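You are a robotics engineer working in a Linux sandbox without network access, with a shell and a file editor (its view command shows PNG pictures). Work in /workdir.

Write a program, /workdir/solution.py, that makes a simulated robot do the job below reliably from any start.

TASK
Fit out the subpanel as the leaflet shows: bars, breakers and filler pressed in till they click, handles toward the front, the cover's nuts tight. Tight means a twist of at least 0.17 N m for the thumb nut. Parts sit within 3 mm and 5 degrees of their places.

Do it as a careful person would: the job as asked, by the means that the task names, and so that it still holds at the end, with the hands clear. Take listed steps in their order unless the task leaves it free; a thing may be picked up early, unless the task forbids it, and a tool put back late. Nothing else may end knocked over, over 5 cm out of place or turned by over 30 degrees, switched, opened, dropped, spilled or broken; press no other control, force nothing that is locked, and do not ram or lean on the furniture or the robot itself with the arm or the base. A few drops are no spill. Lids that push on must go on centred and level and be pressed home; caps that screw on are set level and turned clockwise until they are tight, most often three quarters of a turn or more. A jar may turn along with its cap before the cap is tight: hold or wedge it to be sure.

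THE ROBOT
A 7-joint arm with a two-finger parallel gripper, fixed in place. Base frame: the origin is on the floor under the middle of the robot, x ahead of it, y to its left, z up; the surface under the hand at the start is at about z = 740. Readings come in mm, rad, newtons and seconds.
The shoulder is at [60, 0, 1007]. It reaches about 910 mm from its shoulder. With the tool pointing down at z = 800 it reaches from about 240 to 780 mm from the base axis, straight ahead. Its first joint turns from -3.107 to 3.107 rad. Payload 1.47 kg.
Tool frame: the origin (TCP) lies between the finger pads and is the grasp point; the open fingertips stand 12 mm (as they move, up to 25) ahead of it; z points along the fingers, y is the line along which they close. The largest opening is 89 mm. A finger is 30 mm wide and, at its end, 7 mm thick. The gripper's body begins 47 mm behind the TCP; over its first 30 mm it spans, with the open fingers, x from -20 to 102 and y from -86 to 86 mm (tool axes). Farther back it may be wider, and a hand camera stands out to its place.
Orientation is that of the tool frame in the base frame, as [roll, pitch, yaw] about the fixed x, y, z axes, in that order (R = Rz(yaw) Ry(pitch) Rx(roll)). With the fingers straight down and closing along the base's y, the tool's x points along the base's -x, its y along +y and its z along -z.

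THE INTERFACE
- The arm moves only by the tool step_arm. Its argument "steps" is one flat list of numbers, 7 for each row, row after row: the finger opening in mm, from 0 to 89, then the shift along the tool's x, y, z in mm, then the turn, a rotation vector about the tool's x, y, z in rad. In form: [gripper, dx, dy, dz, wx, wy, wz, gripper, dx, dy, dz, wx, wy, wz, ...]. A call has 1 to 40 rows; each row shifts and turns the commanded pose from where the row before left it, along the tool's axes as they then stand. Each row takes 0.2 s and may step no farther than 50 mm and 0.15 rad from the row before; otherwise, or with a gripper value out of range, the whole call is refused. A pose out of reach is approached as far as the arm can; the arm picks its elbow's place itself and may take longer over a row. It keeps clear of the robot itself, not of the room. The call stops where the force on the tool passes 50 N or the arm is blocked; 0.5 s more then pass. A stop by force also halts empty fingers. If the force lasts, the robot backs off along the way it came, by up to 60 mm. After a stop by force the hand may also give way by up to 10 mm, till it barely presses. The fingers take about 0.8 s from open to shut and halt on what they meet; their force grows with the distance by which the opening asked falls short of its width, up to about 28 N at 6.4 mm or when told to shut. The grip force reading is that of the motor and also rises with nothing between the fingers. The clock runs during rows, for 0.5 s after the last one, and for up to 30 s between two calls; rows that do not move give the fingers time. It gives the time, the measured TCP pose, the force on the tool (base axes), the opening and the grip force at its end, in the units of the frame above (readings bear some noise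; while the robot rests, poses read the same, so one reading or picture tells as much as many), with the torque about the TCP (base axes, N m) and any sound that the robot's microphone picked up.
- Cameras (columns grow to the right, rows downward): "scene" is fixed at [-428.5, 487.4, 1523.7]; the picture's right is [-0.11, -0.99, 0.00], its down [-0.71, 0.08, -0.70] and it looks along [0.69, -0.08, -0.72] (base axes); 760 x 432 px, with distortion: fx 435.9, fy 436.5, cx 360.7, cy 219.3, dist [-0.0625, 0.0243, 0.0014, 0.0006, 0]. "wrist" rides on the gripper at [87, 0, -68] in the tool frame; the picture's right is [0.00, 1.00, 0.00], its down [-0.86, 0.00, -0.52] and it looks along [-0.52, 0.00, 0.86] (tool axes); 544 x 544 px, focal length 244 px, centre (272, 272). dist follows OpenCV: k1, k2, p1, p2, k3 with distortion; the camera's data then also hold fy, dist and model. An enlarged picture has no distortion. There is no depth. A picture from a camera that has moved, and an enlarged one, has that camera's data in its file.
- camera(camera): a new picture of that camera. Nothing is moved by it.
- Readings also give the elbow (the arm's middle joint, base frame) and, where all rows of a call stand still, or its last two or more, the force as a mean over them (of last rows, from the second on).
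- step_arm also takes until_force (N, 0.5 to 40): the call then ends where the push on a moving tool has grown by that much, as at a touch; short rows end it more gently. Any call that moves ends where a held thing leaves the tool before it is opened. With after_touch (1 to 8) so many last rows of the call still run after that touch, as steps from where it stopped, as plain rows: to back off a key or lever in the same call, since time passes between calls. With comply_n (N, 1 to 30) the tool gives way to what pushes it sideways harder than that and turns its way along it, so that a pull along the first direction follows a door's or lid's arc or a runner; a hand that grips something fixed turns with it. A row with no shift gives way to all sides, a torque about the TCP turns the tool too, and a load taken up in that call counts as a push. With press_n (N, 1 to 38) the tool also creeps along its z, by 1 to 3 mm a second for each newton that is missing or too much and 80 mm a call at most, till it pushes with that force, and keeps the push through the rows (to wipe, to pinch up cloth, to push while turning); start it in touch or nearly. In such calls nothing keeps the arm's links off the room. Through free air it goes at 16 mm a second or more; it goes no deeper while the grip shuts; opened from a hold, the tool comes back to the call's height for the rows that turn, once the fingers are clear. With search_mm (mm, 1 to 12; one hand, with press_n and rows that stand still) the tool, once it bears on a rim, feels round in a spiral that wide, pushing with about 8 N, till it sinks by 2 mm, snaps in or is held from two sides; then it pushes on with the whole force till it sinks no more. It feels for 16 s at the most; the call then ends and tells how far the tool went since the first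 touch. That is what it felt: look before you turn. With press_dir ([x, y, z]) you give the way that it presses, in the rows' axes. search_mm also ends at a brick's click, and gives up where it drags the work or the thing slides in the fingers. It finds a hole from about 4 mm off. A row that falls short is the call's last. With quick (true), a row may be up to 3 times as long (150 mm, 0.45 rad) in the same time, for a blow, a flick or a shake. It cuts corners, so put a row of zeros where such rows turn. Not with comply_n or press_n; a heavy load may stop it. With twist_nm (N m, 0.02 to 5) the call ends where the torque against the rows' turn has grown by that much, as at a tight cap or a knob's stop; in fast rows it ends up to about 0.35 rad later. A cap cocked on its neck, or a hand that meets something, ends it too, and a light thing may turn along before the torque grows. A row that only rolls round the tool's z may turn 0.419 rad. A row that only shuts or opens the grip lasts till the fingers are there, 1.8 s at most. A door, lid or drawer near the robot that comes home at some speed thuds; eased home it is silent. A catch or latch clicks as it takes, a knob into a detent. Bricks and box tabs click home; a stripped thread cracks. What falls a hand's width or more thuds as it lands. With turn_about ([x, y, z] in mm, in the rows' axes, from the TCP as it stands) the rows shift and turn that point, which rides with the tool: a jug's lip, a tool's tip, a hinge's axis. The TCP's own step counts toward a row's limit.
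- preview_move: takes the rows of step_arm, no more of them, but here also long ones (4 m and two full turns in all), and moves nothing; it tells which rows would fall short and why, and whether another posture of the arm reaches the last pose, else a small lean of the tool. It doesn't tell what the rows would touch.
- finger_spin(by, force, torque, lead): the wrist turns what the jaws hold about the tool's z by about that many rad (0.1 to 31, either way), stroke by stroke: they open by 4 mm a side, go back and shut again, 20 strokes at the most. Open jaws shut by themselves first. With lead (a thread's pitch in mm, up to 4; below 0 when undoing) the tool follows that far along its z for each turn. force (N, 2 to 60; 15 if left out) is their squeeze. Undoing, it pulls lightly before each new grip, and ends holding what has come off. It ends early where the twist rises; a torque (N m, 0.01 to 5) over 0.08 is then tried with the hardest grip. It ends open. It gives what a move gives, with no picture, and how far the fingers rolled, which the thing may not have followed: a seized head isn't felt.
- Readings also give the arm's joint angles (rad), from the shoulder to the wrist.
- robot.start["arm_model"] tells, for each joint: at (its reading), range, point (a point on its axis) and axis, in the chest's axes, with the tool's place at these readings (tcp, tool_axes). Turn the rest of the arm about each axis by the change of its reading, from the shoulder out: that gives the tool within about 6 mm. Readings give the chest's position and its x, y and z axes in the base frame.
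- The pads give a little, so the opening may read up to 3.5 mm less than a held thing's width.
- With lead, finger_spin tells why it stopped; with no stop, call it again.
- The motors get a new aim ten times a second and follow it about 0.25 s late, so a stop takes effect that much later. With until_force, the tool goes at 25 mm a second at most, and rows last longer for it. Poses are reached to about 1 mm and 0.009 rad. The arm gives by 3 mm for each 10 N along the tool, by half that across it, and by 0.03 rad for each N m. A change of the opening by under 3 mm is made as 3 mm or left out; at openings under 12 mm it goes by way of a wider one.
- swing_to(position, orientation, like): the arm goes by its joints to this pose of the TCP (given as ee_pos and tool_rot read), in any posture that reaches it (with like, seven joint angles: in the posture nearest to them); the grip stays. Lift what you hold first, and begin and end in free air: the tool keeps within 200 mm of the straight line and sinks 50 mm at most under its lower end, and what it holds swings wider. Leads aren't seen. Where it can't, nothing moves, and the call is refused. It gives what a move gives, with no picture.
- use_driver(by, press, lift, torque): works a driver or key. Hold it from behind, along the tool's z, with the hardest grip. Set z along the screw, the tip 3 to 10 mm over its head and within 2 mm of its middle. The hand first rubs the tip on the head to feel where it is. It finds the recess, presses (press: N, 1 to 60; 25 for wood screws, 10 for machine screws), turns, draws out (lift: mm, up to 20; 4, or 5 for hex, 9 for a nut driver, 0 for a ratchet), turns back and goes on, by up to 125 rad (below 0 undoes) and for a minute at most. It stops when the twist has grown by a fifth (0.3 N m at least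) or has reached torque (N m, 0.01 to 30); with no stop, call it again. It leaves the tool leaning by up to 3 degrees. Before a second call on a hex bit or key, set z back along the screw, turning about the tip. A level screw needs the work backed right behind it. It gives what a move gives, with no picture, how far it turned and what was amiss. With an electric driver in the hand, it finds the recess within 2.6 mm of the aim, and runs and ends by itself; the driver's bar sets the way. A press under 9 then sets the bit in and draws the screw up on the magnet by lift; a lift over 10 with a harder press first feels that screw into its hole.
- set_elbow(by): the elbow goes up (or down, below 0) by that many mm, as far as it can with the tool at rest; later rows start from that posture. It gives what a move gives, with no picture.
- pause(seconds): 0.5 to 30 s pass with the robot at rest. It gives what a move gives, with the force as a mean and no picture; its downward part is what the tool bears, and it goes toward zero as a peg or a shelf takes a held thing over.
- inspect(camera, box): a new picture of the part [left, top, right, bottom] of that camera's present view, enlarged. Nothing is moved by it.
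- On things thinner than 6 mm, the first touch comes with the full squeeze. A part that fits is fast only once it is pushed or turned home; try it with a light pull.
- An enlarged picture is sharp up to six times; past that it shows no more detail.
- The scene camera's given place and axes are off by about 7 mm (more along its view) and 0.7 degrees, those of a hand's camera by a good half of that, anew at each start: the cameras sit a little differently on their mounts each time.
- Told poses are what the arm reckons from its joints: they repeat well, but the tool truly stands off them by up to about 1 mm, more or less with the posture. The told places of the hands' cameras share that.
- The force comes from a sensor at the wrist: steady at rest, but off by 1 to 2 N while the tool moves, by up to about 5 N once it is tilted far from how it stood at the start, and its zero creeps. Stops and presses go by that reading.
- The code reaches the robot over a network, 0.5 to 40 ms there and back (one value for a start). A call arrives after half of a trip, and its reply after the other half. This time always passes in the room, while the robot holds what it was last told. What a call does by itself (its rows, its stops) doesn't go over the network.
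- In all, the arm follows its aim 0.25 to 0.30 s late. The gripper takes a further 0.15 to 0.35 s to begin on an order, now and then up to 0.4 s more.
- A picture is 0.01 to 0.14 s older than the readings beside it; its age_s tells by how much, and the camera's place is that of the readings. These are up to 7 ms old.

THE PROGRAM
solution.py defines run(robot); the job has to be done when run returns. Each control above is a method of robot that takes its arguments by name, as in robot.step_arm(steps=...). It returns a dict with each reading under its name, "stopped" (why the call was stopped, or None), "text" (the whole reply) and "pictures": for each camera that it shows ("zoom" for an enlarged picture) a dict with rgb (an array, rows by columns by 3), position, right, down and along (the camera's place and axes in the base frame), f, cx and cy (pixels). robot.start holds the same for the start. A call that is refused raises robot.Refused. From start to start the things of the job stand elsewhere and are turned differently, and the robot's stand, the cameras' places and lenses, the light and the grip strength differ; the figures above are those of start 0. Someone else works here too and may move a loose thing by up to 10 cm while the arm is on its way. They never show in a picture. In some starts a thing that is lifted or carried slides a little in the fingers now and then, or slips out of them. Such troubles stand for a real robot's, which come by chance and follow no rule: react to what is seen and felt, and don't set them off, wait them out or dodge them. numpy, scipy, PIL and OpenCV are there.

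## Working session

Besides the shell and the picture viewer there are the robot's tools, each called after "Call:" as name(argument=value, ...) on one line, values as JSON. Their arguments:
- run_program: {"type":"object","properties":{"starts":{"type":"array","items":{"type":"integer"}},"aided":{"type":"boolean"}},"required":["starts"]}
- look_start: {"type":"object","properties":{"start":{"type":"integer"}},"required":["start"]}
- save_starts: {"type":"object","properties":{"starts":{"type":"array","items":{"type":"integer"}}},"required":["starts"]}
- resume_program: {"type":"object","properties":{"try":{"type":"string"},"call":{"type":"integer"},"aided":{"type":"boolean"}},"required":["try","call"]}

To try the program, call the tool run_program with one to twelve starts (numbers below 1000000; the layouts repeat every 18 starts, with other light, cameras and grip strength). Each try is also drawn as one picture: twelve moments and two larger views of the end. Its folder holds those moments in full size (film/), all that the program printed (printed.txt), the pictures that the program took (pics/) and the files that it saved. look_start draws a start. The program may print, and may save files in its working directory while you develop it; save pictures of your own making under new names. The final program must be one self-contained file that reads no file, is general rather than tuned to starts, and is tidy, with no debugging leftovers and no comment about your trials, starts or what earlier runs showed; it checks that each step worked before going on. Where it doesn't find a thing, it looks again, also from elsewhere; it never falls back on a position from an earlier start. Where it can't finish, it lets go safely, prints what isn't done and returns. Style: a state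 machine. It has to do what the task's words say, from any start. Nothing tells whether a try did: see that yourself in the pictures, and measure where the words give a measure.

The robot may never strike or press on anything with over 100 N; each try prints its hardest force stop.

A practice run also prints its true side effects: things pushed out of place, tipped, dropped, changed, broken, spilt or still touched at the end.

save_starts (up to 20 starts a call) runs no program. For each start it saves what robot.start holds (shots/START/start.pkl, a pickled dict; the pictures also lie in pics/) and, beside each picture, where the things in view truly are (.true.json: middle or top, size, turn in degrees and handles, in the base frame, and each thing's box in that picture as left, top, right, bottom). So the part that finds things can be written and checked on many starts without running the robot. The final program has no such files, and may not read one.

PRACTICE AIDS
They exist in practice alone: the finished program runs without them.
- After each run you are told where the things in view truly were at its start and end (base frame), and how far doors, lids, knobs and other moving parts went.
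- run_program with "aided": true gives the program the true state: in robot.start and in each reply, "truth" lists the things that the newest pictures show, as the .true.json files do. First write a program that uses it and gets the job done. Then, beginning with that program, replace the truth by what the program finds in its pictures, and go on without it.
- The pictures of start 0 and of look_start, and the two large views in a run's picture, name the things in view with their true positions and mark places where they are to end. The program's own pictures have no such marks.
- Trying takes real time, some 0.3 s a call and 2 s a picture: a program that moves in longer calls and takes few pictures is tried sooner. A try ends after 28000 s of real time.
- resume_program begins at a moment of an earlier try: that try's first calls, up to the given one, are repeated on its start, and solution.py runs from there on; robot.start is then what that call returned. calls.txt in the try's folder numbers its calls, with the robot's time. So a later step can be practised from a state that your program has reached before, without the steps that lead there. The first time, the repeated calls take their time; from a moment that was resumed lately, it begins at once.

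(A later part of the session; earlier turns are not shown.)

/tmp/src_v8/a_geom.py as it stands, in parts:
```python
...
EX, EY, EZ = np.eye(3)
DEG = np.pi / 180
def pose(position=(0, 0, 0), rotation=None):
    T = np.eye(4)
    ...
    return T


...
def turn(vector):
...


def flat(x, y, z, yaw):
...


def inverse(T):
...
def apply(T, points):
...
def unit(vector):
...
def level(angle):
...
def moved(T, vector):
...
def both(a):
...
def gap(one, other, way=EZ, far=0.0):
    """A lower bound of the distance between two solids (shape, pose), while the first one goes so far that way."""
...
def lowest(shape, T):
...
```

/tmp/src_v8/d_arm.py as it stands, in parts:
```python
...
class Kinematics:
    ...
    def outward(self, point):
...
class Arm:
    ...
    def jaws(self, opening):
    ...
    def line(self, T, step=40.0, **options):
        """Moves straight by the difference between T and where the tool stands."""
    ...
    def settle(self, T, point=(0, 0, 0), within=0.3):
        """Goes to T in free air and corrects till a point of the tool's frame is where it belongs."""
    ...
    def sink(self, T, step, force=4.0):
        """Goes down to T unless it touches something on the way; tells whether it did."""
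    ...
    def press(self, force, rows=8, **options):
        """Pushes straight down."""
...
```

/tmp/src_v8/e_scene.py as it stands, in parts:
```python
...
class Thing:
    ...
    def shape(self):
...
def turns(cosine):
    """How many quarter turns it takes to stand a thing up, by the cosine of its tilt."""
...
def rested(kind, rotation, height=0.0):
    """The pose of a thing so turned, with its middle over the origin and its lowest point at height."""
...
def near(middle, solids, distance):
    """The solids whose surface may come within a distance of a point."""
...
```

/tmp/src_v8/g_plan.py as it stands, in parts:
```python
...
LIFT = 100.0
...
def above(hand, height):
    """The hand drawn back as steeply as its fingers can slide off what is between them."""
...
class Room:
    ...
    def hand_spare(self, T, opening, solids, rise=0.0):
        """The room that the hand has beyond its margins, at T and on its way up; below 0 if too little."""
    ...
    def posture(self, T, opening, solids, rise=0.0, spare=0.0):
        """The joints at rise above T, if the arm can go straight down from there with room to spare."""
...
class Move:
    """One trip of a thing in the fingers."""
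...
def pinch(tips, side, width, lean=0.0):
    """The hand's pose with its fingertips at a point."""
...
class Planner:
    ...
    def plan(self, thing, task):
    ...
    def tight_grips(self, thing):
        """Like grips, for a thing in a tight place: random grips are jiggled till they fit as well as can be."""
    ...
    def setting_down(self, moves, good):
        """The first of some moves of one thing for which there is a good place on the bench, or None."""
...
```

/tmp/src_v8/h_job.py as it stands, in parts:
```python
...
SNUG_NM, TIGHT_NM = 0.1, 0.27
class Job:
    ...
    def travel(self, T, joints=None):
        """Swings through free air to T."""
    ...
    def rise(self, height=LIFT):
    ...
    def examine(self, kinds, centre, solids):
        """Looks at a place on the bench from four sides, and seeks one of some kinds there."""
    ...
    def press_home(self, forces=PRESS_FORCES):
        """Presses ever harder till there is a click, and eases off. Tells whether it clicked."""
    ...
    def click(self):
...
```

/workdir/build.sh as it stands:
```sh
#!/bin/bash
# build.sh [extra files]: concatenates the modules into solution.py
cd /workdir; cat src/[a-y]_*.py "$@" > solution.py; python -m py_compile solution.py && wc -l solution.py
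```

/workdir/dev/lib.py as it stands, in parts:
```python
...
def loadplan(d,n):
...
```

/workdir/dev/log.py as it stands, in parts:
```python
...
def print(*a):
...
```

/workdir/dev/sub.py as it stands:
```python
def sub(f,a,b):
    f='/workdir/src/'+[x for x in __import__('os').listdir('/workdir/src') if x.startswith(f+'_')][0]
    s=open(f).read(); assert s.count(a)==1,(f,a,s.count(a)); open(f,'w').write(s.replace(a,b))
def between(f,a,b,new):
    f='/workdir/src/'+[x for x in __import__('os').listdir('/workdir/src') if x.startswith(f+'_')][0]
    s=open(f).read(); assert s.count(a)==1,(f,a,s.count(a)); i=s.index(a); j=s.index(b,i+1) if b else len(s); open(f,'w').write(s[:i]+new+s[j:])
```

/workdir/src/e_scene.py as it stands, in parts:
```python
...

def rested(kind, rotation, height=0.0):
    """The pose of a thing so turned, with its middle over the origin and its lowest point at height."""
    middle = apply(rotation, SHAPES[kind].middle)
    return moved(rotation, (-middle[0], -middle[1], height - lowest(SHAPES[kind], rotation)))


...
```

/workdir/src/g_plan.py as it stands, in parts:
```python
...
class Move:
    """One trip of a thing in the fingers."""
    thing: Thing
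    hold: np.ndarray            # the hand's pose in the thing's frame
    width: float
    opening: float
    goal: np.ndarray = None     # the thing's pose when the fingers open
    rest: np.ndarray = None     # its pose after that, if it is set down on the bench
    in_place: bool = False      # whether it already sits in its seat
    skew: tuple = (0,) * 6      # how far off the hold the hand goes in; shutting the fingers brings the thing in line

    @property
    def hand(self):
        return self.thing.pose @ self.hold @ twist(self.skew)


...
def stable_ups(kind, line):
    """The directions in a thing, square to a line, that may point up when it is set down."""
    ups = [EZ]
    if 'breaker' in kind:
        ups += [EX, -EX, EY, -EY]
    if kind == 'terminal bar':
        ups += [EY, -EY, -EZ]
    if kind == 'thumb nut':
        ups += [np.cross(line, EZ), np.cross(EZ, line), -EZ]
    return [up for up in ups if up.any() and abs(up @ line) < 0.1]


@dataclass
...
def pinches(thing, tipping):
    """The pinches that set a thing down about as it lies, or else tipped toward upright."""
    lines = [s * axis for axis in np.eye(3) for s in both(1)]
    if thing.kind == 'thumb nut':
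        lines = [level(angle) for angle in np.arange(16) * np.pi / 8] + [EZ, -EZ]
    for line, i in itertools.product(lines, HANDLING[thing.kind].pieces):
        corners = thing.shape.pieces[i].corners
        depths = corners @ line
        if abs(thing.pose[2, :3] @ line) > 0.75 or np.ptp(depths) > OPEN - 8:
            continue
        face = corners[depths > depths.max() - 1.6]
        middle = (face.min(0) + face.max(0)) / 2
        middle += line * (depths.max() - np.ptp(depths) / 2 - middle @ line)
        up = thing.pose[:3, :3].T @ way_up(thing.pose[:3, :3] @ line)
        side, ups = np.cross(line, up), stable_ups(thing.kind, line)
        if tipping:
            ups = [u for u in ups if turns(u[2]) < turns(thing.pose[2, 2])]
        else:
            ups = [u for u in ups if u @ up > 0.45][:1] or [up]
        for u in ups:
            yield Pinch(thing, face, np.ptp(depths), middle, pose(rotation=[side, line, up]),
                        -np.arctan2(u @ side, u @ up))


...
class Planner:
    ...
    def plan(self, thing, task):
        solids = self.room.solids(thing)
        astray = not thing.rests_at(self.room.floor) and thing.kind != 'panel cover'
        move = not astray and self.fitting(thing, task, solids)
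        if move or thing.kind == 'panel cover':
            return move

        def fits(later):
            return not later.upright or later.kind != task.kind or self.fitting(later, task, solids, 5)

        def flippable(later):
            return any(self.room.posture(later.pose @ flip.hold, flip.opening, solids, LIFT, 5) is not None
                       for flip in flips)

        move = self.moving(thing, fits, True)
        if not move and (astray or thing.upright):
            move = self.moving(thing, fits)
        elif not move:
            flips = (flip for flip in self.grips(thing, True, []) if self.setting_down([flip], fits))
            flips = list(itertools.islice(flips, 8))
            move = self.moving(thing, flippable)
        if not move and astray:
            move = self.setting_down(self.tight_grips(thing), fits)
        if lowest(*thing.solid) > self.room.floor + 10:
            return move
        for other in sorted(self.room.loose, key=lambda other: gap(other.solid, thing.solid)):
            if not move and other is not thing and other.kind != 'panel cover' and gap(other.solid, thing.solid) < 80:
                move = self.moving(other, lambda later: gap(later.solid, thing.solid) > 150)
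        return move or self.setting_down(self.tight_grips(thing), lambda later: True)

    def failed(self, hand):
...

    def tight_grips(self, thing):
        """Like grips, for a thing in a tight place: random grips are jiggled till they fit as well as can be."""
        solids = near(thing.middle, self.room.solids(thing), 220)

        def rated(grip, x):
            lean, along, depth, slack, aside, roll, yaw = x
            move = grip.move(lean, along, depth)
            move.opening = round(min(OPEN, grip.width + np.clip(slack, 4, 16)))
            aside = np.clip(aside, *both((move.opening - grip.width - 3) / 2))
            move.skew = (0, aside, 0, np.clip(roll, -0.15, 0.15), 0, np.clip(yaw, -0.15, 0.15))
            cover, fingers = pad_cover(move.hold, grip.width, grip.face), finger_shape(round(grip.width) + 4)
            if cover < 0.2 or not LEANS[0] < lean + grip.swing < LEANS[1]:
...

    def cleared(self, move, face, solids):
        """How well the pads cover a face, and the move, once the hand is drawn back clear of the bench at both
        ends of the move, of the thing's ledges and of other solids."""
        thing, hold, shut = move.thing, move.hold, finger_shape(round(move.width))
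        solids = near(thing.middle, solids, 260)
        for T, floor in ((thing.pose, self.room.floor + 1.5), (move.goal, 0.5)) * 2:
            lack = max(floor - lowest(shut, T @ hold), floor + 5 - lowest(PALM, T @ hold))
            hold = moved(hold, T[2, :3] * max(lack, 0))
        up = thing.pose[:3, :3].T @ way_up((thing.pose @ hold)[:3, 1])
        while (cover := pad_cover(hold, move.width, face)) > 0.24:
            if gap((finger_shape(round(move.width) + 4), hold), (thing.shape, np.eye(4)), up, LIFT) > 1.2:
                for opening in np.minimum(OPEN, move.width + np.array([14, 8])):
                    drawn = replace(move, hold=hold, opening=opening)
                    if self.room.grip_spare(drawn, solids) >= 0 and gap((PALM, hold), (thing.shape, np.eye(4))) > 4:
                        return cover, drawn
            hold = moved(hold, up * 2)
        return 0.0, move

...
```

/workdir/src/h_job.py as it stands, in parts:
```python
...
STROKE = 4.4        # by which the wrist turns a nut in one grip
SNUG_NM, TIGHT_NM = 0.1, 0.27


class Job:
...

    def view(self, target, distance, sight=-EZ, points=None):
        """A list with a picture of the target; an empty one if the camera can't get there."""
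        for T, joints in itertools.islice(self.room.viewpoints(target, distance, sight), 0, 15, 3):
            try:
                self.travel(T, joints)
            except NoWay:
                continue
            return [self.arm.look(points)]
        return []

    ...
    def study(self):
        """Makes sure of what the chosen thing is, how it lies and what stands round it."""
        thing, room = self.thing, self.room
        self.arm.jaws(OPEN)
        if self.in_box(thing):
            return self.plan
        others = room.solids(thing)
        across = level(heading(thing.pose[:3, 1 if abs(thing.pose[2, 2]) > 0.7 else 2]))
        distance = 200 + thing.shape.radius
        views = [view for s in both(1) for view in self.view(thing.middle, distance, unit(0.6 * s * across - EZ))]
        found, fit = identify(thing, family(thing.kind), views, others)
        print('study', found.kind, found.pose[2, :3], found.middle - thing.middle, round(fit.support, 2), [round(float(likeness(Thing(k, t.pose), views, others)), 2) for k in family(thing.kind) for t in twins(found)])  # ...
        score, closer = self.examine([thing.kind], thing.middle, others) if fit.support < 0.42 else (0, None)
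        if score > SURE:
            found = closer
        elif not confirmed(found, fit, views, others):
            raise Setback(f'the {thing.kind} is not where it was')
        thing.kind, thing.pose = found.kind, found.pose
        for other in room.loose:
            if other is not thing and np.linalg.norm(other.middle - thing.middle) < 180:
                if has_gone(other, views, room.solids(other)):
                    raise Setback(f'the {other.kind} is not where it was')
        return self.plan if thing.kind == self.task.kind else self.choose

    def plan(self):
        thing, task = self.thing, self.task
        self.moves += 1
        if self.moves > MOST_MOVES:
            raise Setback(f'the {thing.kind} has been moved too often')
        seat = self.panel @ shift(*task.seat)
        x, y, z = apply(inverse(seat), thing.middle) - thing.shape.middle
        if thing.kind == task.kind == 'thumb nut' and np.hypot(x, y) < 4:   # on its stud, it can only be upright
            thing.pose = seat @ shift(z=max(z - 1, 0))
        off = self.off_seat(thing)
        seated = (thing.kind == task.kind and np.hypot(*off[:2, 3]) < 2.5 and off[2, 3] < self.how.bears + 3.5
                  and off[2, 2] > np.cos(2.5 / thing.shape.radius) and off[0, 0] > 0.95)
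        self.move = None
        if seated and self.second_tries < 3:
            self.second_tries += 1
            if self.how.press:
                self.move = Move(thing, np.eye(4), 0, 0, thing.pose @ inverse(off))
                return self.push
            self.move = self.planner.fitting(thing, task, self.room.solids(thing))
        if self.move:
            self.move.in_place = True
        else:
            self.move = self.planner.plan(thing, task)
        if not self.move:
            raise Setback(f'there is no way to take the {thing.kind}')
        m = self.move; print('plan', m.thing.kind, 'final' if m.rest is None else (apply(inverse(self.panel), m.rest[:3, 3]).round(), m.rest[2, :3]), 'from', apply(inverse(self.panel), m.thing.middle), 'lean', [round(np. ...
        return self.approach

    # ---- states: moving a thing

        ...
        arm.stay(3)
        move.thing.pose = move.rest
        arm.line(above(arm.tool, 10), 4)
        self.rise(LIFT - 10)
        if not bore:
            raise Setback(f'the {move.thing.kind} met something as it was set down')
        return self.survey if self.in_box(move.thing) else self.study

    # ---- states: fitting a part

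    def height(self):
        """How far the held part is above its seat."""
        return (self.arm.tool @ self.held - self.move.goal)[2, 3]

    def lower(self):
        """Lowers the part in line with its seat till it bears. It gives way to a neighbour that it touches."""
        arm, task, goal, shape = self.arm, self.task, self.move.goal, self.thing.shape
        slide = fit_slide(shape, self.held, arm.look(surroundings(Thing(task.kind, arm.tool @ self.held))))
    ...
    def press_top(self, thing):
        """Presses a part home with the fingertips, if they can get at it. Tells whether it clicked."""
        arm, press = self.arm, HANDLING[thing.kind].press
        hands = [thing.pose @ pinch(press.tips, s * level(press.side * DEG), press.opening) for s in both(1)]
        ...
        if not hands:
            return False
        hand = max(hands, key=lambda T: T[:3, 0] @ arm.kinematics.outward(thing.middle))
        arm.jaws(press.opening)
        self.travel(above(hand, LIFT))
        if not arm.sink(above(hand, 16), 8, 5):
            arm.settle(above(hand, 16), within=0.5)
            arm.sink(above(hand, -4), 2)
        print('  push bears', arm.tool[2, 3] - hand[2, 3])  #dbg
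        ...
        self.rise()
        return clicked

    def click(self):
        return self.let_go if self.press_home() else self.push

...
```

```bash
cd /workdir; (timeout 560 python dev/rests.py 031_start40 2 > /tmp/o1 &  timeout 560 python dev/rests.py 031_start40 5 3 > /tmp/o2; wait); cat /tmp/o1 /tmp/o2
```

```text
double breaker [ 1. -0. -0.] [[(0, 0), 'ok'], [(0, 0), 'ok']] 2
double breaker [ 0.  1. -0.] [[(0, 0), 'ok'], [(0, 0), 'ok']] 2
double breaker [-0.    0.69 -0.73] [[(90, 90), (0, 0), 'ok'], [(90, 90), (0, 0), 'ok']] 12
double breaker [0. 0. 1.] [['ok'], ['ok']] 0
double breaker [-0.   -0.32 -0.95] [[(90, 90), (0, 0), 'ok'], [(90, 90), (0, 0), 'ok']] 8
double breaker [ 0.   -0.58 -0.81] [[(90, 90), (0, 0), 'ok'], [(90, 90), (0, 0), 'ok']] 9
double breaker [-0. -1.  0.] [[(0, 0), 'ok'], [(0, 0), 'ok']] 3
double breaker [-1.  0.  0.] [[(0, 0), 'ok'], [(0, 0), 'ok']] 2
single breaker [ 1. -0. -0.] [[(0, 0), 'ok'], [(0, 0), 'ok']] 2
single breaker [-0.  1. -0.] [[(0, 0), 'ok'], [(0, 0), 'ok']] 2
single breaker [-0.    0.69 -0.73] [[(90, 90), (0, 0), 'ok'], [(90, 90), (0, 0), 'ok']] 11
single breaker [0. 0. 1.] [['ok'], ['ok']] 0
single breaker [-0.   -0.32 -0.95] [[(90, 90), (0, 0), 'ok'], [(90, 90), (0, 0), 'ok']] 8
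single breaker [ 0.   -0.58 -0.81] [[(90, 90), (0, 0), 'ok'], [(90, 90), (0, 0), 'ok']] 9
single breaker [-0. -1.  0.] [[(0, 0), 'ok'], [(0, 0), 'ok']] 3
single breaker [-1.  0. -0.] [[(0, 0), 'ok'], [(0, 0), 'ok']] 2
arc fault breaker [ 1. -0. -0.] [[(0, 0), 'ok'], [(0, 0), 'ok']] 2
arc fault breaker [-0.  1. -0.] [[(0, 0), 'ok'], [(0, 0), 'ok']] 2
arc fault breaker [-0.    0.69 -0.73] [[(90, 90), (0, 0), 'ok'], [(90, 90), (0, 0), 'ok']] 12
arc fault breaker [0. 0. 1.] [['ok'], ['ok']] 0
arc fault breaker [ 0.   -0.31 -0.95] [[(90, 90), (0, 0), 'ok'], [(90, 90), (0, 0), 'ok']] 8
arc fault breaker [-0.   -0.58 -0.81] [[(90, 90), (0, 0), 'ok'], [(90, 90), (0, 0), 'ok']] 8
arc fault breaker [-0. -1.  0.] [[(0, 0), 'ok'], [(0, 0), 'ok']] 3
arc fault breaker [-1.  0. -0.] [[(0, 0), 'ok'], [(0, 0), 'ok']] 2
```

```bash
cd /workdir; cat > /tmp/ed.py <<'EOF'
exec(open('/workdir/dev/sub.py').read())
sub('g','''        ups += [np.cross(line, EZ), np.cross(EZ, line), -EZ]
''','''        ups += [np.cross(line, EZ), np.cross(EZ, line), -EZ]
    if kind == 'filler plate':      # aslant on the edge of its plug, or leaning on its handle
        ups += [unit(up) for s in both(1) for up in ((2 * s, 0, 1), (0, s, -1))]
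''')
sub('g',"ups = [u for u in ups if turns(u[2]) < turns(thing.pose[2, 2])]","ups = [u for u in ups if u[2] > thing.pose[2, 2] + 0.25]")
sub('g','''            move = self.setting_down(self.tight_grips(thing), fits)
        if lowest(*thing.solid) > self.room.floor + 10:
            return move
''','''            move = self.setting_down(self.tight_grips(thing, solids), fits)
        if lowest(*thing.solid) > self.room.floor + 10:
            return move or self.dragging(thing, solids)
''')
sub('g','''        return move or self.setting_down(self.tight_grips(thing), lambda later: True)
''','''        move = move or self.setting_down(self.tight_grips(thing, solids), lambda later: True)
        return move or self.dragging(thing, solids)
''')
sub('g','''    def tight_grips(self, thing):''','''    def tight_grips(self, thing, solids):''')
sub('g','''        solids = near(thing.middle, self.room.solids(thing), 220)
''','''        solids = near(thing.middle, solids, 220)
''')
sub('g','''    def cleared(self, move, face, solids):''','''    def dragging(self, thing, solids):
        """A move that draws a thing by its top toward the nearest place where it can be gripped; or None."""
        solids = near(thing.middle, solids, 220)
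        needed = min(0, *(gap((thing.shape, moved(thing.pose, EZ)), solid) for solid in solids)) - 2.5
        ways = [self.panel[:3, :3] @ level(angle) for angle in np.arange(8) * np.pi / 4]
        for length in np.arange(7, 100, 7):
            laters = [Thing(thing.kind, moved(thing.pose, way * length + EZ)) for way in ways]
            ways = [way for way, later in zip(ways, laters) if all(gap(later.solid, solid) > needed for solid in solids)]
            for way in ways if length % 21 == 0 else []:
                if self.tight_grips(Thing(thing.kind, moved(thing.pose, way * length)), solids):
                    if move := self.drag_along(thing, way, length, solids):
                        return move
        return None

    def drag_along(self, thing, way, length, solids):
        """Of some random places for shut fingertips on a thing's top, the one from which they can go farthest."""
        top = apply(thing.pose, thing.shape.corners)
        top = top[top[:, 2] > top[:, 2].max() - 3]
        best = (0, None)
        for _ in range(400):
            point = self.random.dirichlet(np.full(len(top), 0.4)) @ top
            side = self.panel[:3, :3] @ level(self.random.integers(4) * np.pi / 2)
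            hand = pinch(point + side * self.random.uniform(-8, 8), side, 0)
            if self.room.posture(hand, 0, solids, LIFT) is None:
                continue
            far = next((far for far in range(0, length, 2)
                        if self.room.hand_spare(moved(hand, way * (far + 2)), 0, solids, LIFT) < 0), length)
            merit = far - np.linalg.norm(np.cross(point - thing.middle, way)[2]) - 0.1 * np.linalg.norm(point - thing.middle)
            if merit > best[0]:
                best = (merit, Move(thing, inverse(thing.pose) @ hand, 0, 0, moved(thing.pose, way * far)))
        return best[1]

    def cleared(self, move, face, solids):''')
sub('h','''        return self.approach

''','''        return self.approach if self.move.width else self.drag

''')
between('h','        hand = max(hands, key=lambda T: T[:3, 0] @ arm.kinematics.outward(thing.middle))','    def click(self):','''        hand = max(hands, key=lambda T: T[:3, 0] @ arm.kinematics.outward(thing.middle))
        clicked = self.touch(hand, press.opening) and self.press_home(press.forces)
        self.rise()
        return clicked

''')
sub('h','''    def view(self, target''','''    def touch(self, hand, opening):
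        """Comes down on a thing's top. Tells whether the fingertips bear about where they should."""
        arm = self.arm
        arm.jaws(opening)
        self.travel(above(hand, LIFT))
        if not arm.sink(above(hand, 16), 8, 5):
            arm.settle(above(hand, 16), within=0.5)
            arm.sink(above(hand, -4), 2)
        print('  touch', arm.tool[2, 3] - hand[2, 3], arm.force)  #dbg
        return arm.tool[2, 3] - hand[2, 3] < 7

    def view(self, target''')
sub('h','''    # ---- states: fitting a part
''','''    def drag(self):
        """Bears on the top of a thing that can't be gripped where it lies, and draws it along."""
        arm, move = self.arm, self.move
        if self.touch(move.hand, 0):
            arm.press(DRAG_FORCE, 4)
            arm.line(moved(arm.tool, (move.goal - move.thing.pose)[:3, 3]), 2, press_n=DRAG_FORCE, until_force=15)
            print('  dragged', apply(inverse(self.panel), arm.tool[:3, 3]), arm.force, arm.stopped)  #dbg
            arm.press(1.5, 5)
        self.trouble_spot = arm.tool[:3, 3]
        self.rise()
        return self.survey

    # ---- states: fitting a part
''')
sub('h','SNUG_NM, TIGHT_NM = 0.1, 0.27\n','SNUG_NM, TIGHT_NM, DRAG_FORCE = 0.1, 0.27, 6\n')
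sub('h',"if fit.support < 0.42 else (0, None)","if doubtful else (0, None)")
sub('h',"        score, closer = self.examine(","        doubtful = fit.support < 0.42 or np.abs(found.pose[2, :3]).max() < 0.99\n        score, closer = self.examine(")
sub('h',"'final' if m.rest is None else","(m.goal - m.thing.pose)[:3, 3] if not m.width else 'final' if m.rest is None else")
EOF
python /tmp/ed.py; grep -n "turns(" src/*.py; timeout 500 python dev/rests.py 031_start40 11 9 0
```

```text
src/e_scene.py:24:        return turns(self.pose[2, 2]) == 0
src/e_scene.py:31:def turns(cosine):
filler plate [1. 0. 0.] [[(63, 66), (28, 0), 'ok'], [(63, 66), (0, 0), 'ok']] 6
filler plate [ 0.92 -0.    0.4 ] [[(15, 0), 'ok'], [(0, 0), 'ok']] 2
filler plate [ 0.81  0.   -0.59] [[(63, 66), (0, 0), 'ok'], [(63, 66), (0, 0), 'ok']] 4
filler plate [-0.  1. -0.] [[(38, 0), 'ok'], [(21, 0), 'ok']] 2
filler plate [-0.    0.72 -0.7 ] [[(38, 0), 'ok'], [(38, 0), 'ok']] 2
filler plate [0. 0. 1.] [['ok'], ['ok']] 0
filler plate [-0. -0. -1.] [[(135, 180), (135, 180), (135, 180), (135, 180), (135, 180), (135, 180), (135, 180), 'LOOP'], [(135, 180), (135, 180), (135, 180), (135, 180), (135, 180), (135, 180), (135, 180), 'LOOP']] 39
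filler plate [ 0.   -0.72 -0.7 ] [[(38, 0), 'ok'], [(38, 0), 'ok']] 2
filler plate [ 0. -1.  0.] [[(38, 0), 'ok'], [(38, 0), 'ok']] 2
filler plate [-0.81  0.   -0.59] [[(63, 66), (0, 0), 'ok'], [(63, 66), (0, 0), 'ok']] 5
filler plate [-0.92 -0.    0.4 ] [[(28, 0), 'ok'], [(15, 0), 'ok']] 2
filler plate [-1.  0. -0.] [[(63, 66), (0, 0), 'ok'], [(63, 66), (28, 0), 'ok']] 5
thumb nut [0.98 0.2  0.  ] [[(33, 0), 'ok'], [(18, 0), 'ok']] 2
thumb nut [0.65 0.18 0.74] [[(0, 0), 'ok'], [(0, 0), 'ok']] 6
thumb nut [0. 0. 1.] [['ok'], ['ok']] 0
thumb nut [-0. -0. -1.] [[(99, 90), (18, 0), 'ok'], [(99, 90), (18, 0), 'ok']] 6
terminal bar [1. 0. 0.] [[(23, 0), 'ok'], [(23, 0), 'ok']] 1
terminal bar [-0.  1. -0.] [[(9, 0), 'ok'], [(16, 0), 'ok']] 1
terminal bar [0. 0. 1.] [['ok'], ['ok']] 0
terminal bar [ 0.  0. -1.] [[(123, 90), (9, 0), 'ok'], [(123, 90), (16, 0), 'ok']] 3
terminal bar [-0. -1.  0.] [[(9, 0), 'ok'], [(16, 0), 'ok']] 1
terminal bar [-1.  0.  0.] [[(23, 0), 'ok'], [(23, 0), 'ok']] 2
```

```bash
cd /workdir; cat > /tmp/t.py <<'EOF'
exec(open('/workdir/dev/lib.py').read())
pl,th,task=loadplan('031_start40',157); P=pl.panel
for x,y,tip in ((-43,-80,90),(-55,-80,90),(-100+4,-80,90),(0,-80,90),(25,-80,90),(-55,-80,0),(-55,-84,180),(-20,80,90),(-55,-35,90)):
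    th.pose=P@flat(x,y,15,0.02)@rested(th.kind,turn(EX*tip*DEG)); out=[]; t=time.time()
    for i in range(4):
        m=pl.plan(th,task)
        if not m or m.width: out.append(m and ('grip',round(m.width))); break
        out.append((apply(inverse(P),m.hand[:3,3]).round().tolist(),(P[:3,:3].T@(m.goal-th.pose)[:3,3]).round().tolist())); th.pose=m.goal
    print(x,y,tip,out,round(time.time()-t),flush=True)
EOF
timeout 570 python /tmp/t.py
```

```text
-43 -80 90 [([-71.0, -68.0, 50.0], [32.0, -0.0, 0.0]), ('grip', 80)] 40
-55 -80 90 [([-65.0, -74.0, 50.0], [26.0, 0.0, 0.0]), ([-67.0, -71.0, 50.0], [21.0, 0.0, 0.0]), ('grip', 80)] 72
-96 -80 90 [None] 40
0 -80 90 [('grip', 80)] 8
25 -80 90 [([57.0, -70.0, 50.0], [-18.0, 0.0, 0.0]), ('grip', 80)] 27
-55 -80 0 [('grip', 80)] 11
-55 -84 180 [([-44.0, -74.0, 58.0], [21.0, 0.0, 0.0]), ([-53.0, -75.0, 58.0], [21.0, 0.0, 0.0]), ('grip', 80)] 46
-20 80 90 [None] 63
-55 -35 90 [('grip', 80)] 11
```

```bash
cd /workdir; cat > /tmp/ed.py <<'EOF'
exec(open('/workdir/dev/sub.py').read())
sub('g',"((2 * s, 0, 1), (0, s, -1))","((2 * s, 0, 1), (4 * s, 0, -3))")
sub('e',"return turns(self.pose[2, 2]) == 0","return self.pose[2, 2] > 0.5")
between('e','def turns(cosine):','def rested(','')
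between('g','    def dragging(self','    def cleared(','''    def dragging(self, thing, solids):
        """A move that draws a thing by its top toward the nearest place where it can be gripped; or None."""
        solids, raised = near(thing.middle, solids, 260), (thing.shape, moved(thing.pose, EZ))
        needed = min([0] + [gap(raised, solid) for solid in solids]) - 2.5
        for length, angle in itertools.product(range(20, 121, 20), np.arange(8) * np.pi / 4):
            way = self.panel[:3, :3] @ level(angle)
            if all(gap(raised, solid, way, length) > needed for solid in solids):
                move = self.drag_along(thing, way, length, solids)
                if move and self.tight_grips(Thing(thing.kind, moved(thing.pose, way * length)), solids):
                    return move
        return None

    def drag_along(self, thing, way, length, solids):
        """Of some random places for shut fingertips on a thing's top, the one from which they can go farthest."""
        top = apply(thing.pose, thing.shape.corners)
        top = top[top[:, 2] > top[:, 2].max() - 3]
        best = (0, None)
        for _ in range(300):
            point = self.random.dirichlet(np.full(len(top), 0.3)) @ top
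            side = self.panel[:3, :3] @ level(self.random.integers(4) * np.pi / 2)
            hand = pinch(point + side * self.random.uniform(-8, 8), side, 0)
            if self.room.posture(hand, 0, solids, LIFT) is None:
                continue
            far = next((far for far in range(0, length, 2)
                        if self.room.hand_spare(moved(hand, way * (far + 2)), 0, solids, LIFT) < 0), length)
            merit = far - abs(np.cross(point - thing.middle, way)[2]) - 0.1 * np.linalg.norm(point - thing.middle)
            if merit > best[0]:
                best = (merit, Move(thing, inverse(thing.pose) @ hand, 0, 0, moved(thing.pose, way * far)))
        return best[1]

''')
sub('g','''    """One trip of a thing in the fingers."""''','''    """One trip of a thing in the fingers or, if the width is 0, under their tips."""''')
EOF
python /tmp/ed.py; sed -i 's/for x,y,tip in (.*):$/for x,y,tip in ((-43,-80,90),(-55,-80,90),(-96,-80,90),(25,-80,90),(70,-80,90),(-55,-84,180)):/' /tmp/t.py; (timeout 570 python /tmp/t.py > /tmp/o1 & timeout 500 python dev/rests.py 031_start40 11 > /tmp/o2; wait); cat /tmp/o1 /tmp/o2
python dev/mkres.py 032_start61 0 "j.todo[1:] = []"; ./build.sh dev/log.py /tmp/res.py
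```

```text
-43 -80 90 [([-67.0, -71.0, 50.0], [28.0, -0.0, 0.0]), ([-54.0, -72.0, 50.0], [14.0, 0.0, 0.0]), ('grip', 80)] 51
-55 -80 90 [([-70.0, -66.0, 50.0], [32.0, -0.0, 0.0]), ([-63.0, -74.0, 50.0], [20.0, -0.0, 0.0]), ('grip', 80)] 69
-96 -80 90 [([-68.0, -74.0, 50.0], [28.0, 0.0, 0.0]), ([-71.0, -74.0, 50.0], [32.0, -0.0, 0.0]), ([-68.0, -74.0, 50.0], [30.0, -0.0, 0.0]), ('grip', 80)] 117
25 -80 90 [([64.0, -74.0, 50.0], [-20.0, 0.0, 0.0]), ('grip', 80)] 26
70 -80 90 [([62.0, -69.0, 50.0], [-24.0, -0.0, 0.0]), ([62.0, -72.0, 50.0], [-22.0, 0.0, 0.0]), ([60.0, -75.0, 50.0], [-20.0, 0.0, 0.0]), ('grip', 80)] 94
-55 -84 180 [('grip', 80)] 13
filler plate [1. 0. 0.] [[(63, 66), (28, 0), 'ok'], [(63, 66), (0, 0), 'ok']] 5
filler plate [ 0.92 -0.    0.4 ] [[(15, 0), 'ok'], [(0, 0), 'ok']] 2
filler plate [ 0.81  0.   -0.59] [[(63, 66), (0, 0), 'ok'], [(63, 66), (0, 0), 'ok']] 4
filler plate [-0.  1. -0.] [[(38, 0), 'ok'], [(21, 0), 'ok']] 2
filler plate [-0.    0.72 -0.7 ] [[(38, 0), 'ok'], [(38, 0), 'ok']] 2
filler plate [0. 0. 1.] [['ok'], ['ok']] 0
filler plate [-0. -0. -1.] [[(127, 126), (63, 66), (0, 0), 'ok'], [(127, 126), (63, 66), (0, 0), 'ok']] 8
filler plate [ 0.   -0.72 -0.7 ] [[(38, 0), 'ok'], [(38, 0), 'ok']] 2
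filler plate [ 0. -1.  0.] [[(38, 0), 'ok'], [(38, 0), 'ok']] 2
filler plate [-0.81  0.   -0.59] [[(63, 66), (0, 0), 'ok'], [(63, 66), (0, 0), 'ok']] 4
filler plate [-0.92 -0.    0.4 ] [[(28, 0), 'ok'], [(15, 0), 'ok']] 2
filler plate [-1.  0. -0.] [[(63, 66), (0, 0), 'ok'], [(63, 66), (28, 0), 'ok']] 5
resume at 0
2478 solution.py
```

```bash
cd /workdir; ls; ls runs | tail -8; wc -l src/*.py solution.py; cat /tmp/res.py; cat build.sh final.sh
```

```text
__pycache__
build.sh
dev
final.sh
pics
runs
shots
solution.py
src
start0
032_start54
032_start55
032_start56
032_start57
032_start58
032_start59
032_start60
032_start61
   253 src/a_geom.py
   139 src/b_models.py
   307 src/c_vision.py
   241 src/d_arm.py
   260 src/e_scene.py
   146 src/f_seek.py
   505 src/g_plan.py
   559 src/h_job.py
  2478 solution.py
  4888 total


_Job = Job
def _resume(robot):
    robot.start.update({'arm_model': {'at': [1.73433, -0.45658, -1.13377, 2.04622, -0.42412, 1.32279, -2.38726], 'range': [[-3.05433, 3.05433], [-2.02458, 2.05949], [-3.05433, 3.05433], [-0.05236, 3.15905], [-3.05433, 3.05433], [-1.65806, 3.10669], [-3.05433, 3.05433]], 'point': [[60.0, 0.0, 0.0], [60.0, 0.0, 0.0], [81.0, -127.4, 263.0], [124.7, -100.0, 272.8], [401.3, 115.8, 257.4], [401.3, 115.8, 257.4], [456.7, 167.9, 160.4]], 'axis': [[0.0, 0.0, 1.0], [-0.9867, -0.1628, 0.0], [0.0718, -0.4349, 0.8976], [-0.55, 0.7335, 0.3994], [0.707, 0.6635, -0.2449], [-0.6842, 0.7293, 0.0005], [0.0001, 0.0008, -1.0]], 'slides': [False, False, False, False, False, False, False], 'tcp': [456.8, 168.0, 10.6], 'tool_axes': [[-1.0, 0.0008, -0.0001], [0.0008, 1.0, 0.0008], [0.0001, 0.0008, -1.0]]}, 'chest position': [0.1, -0.1, 1006.9], 'chest axes': [[1.0, 0.0, 0.0], [0.0, 1.0, 0.0], [0.0, 0.0, 1.0]]})
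    r0 = robot.pause(seconds=0.5); robot.start.update({k: v for k, v in r0.items() if not k.startswith('chest')}); robot.start['pictures'] = robot.camera(camera='wrist')['pictures']
    j = Job(robot); arm, room = j.arm, j.room
    j.panel, arm.mount = np.array([[0.7066544336014334, 0.7075588395825732, 0.0, 445.8880594313875], [-0.7075588395825732, 0.7066544336014333, 0.0, 373.8136965613262], [0.0, 0.0, 1.0, 740.3633721477436], [0.0, 0.0, 0.0, 1.0]]), np.array([[0.9999365476946862, -0.0017968489733603927, 0.011120787660925632, -0.4095099994275761], [0.0018077848604741238, 0.9999978922016757, -0.0009733992521148619, 0.6556909467028451], [-0.011119015169101203, 0.0009934414792583013, 0.9999376883464772, -8.743474147475778], [0.0, 0.0, 0.0, 1.0]])
    room.fixed, room.floor = [(BOX, j.panel)], j.panel[2, 3]
    room.boards = [(board_shape(1100), j.panel @ shift(-550, 135))]
    for task in TASKS[:0]:
        j.thing = Thing(task.kind, j.panel @ shift(*task.seat)); room.fixed.append(j.thing.solid); j.todo.pop(0)
        j.clipped += [j.thing] * bool(HANDLING[task.kind].press)
    arm.clicks = len(j.clipped)
    j.box_stands = [s for i in range(4) for s in itertools.islice(room.viewpoints(apply(j.panel, EZ * 40), 300, unit(0.45 * j.panel[:3, :3] @ level(i * np.pi / 2) - EZ)), 1)]
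    j.box_before = j.box_views(); j.planner = Planner(room, j.panel, j.random)
    _dump('ref', (j.panel, arm.mount))
    j.find_box = j.survey
    j.todo[1:] = []
    j.run()
_run = _resume
#!/bin/bash
# build.sh [extra files]: concatenates the modules into solution.py
cd /workdir; cat src/[a-y]_*.py "$@" > solution.py; python -m py_compile solution.py && wc -l solution.py
#!/bin/bash
cd /workdir; cat src/[a-y]_*.py | grep -v '#dbg' | sed 's/^\(# -\{60,\}.*\)$/\n\n\1/' | python -c "
import re,sys
sys.stdout.write(re.sub(r'\n{4,}', '\n\n\n', sys.stdin.read()))" > solution.py; python -m py_compile solution.py && wc -l solution.py
```

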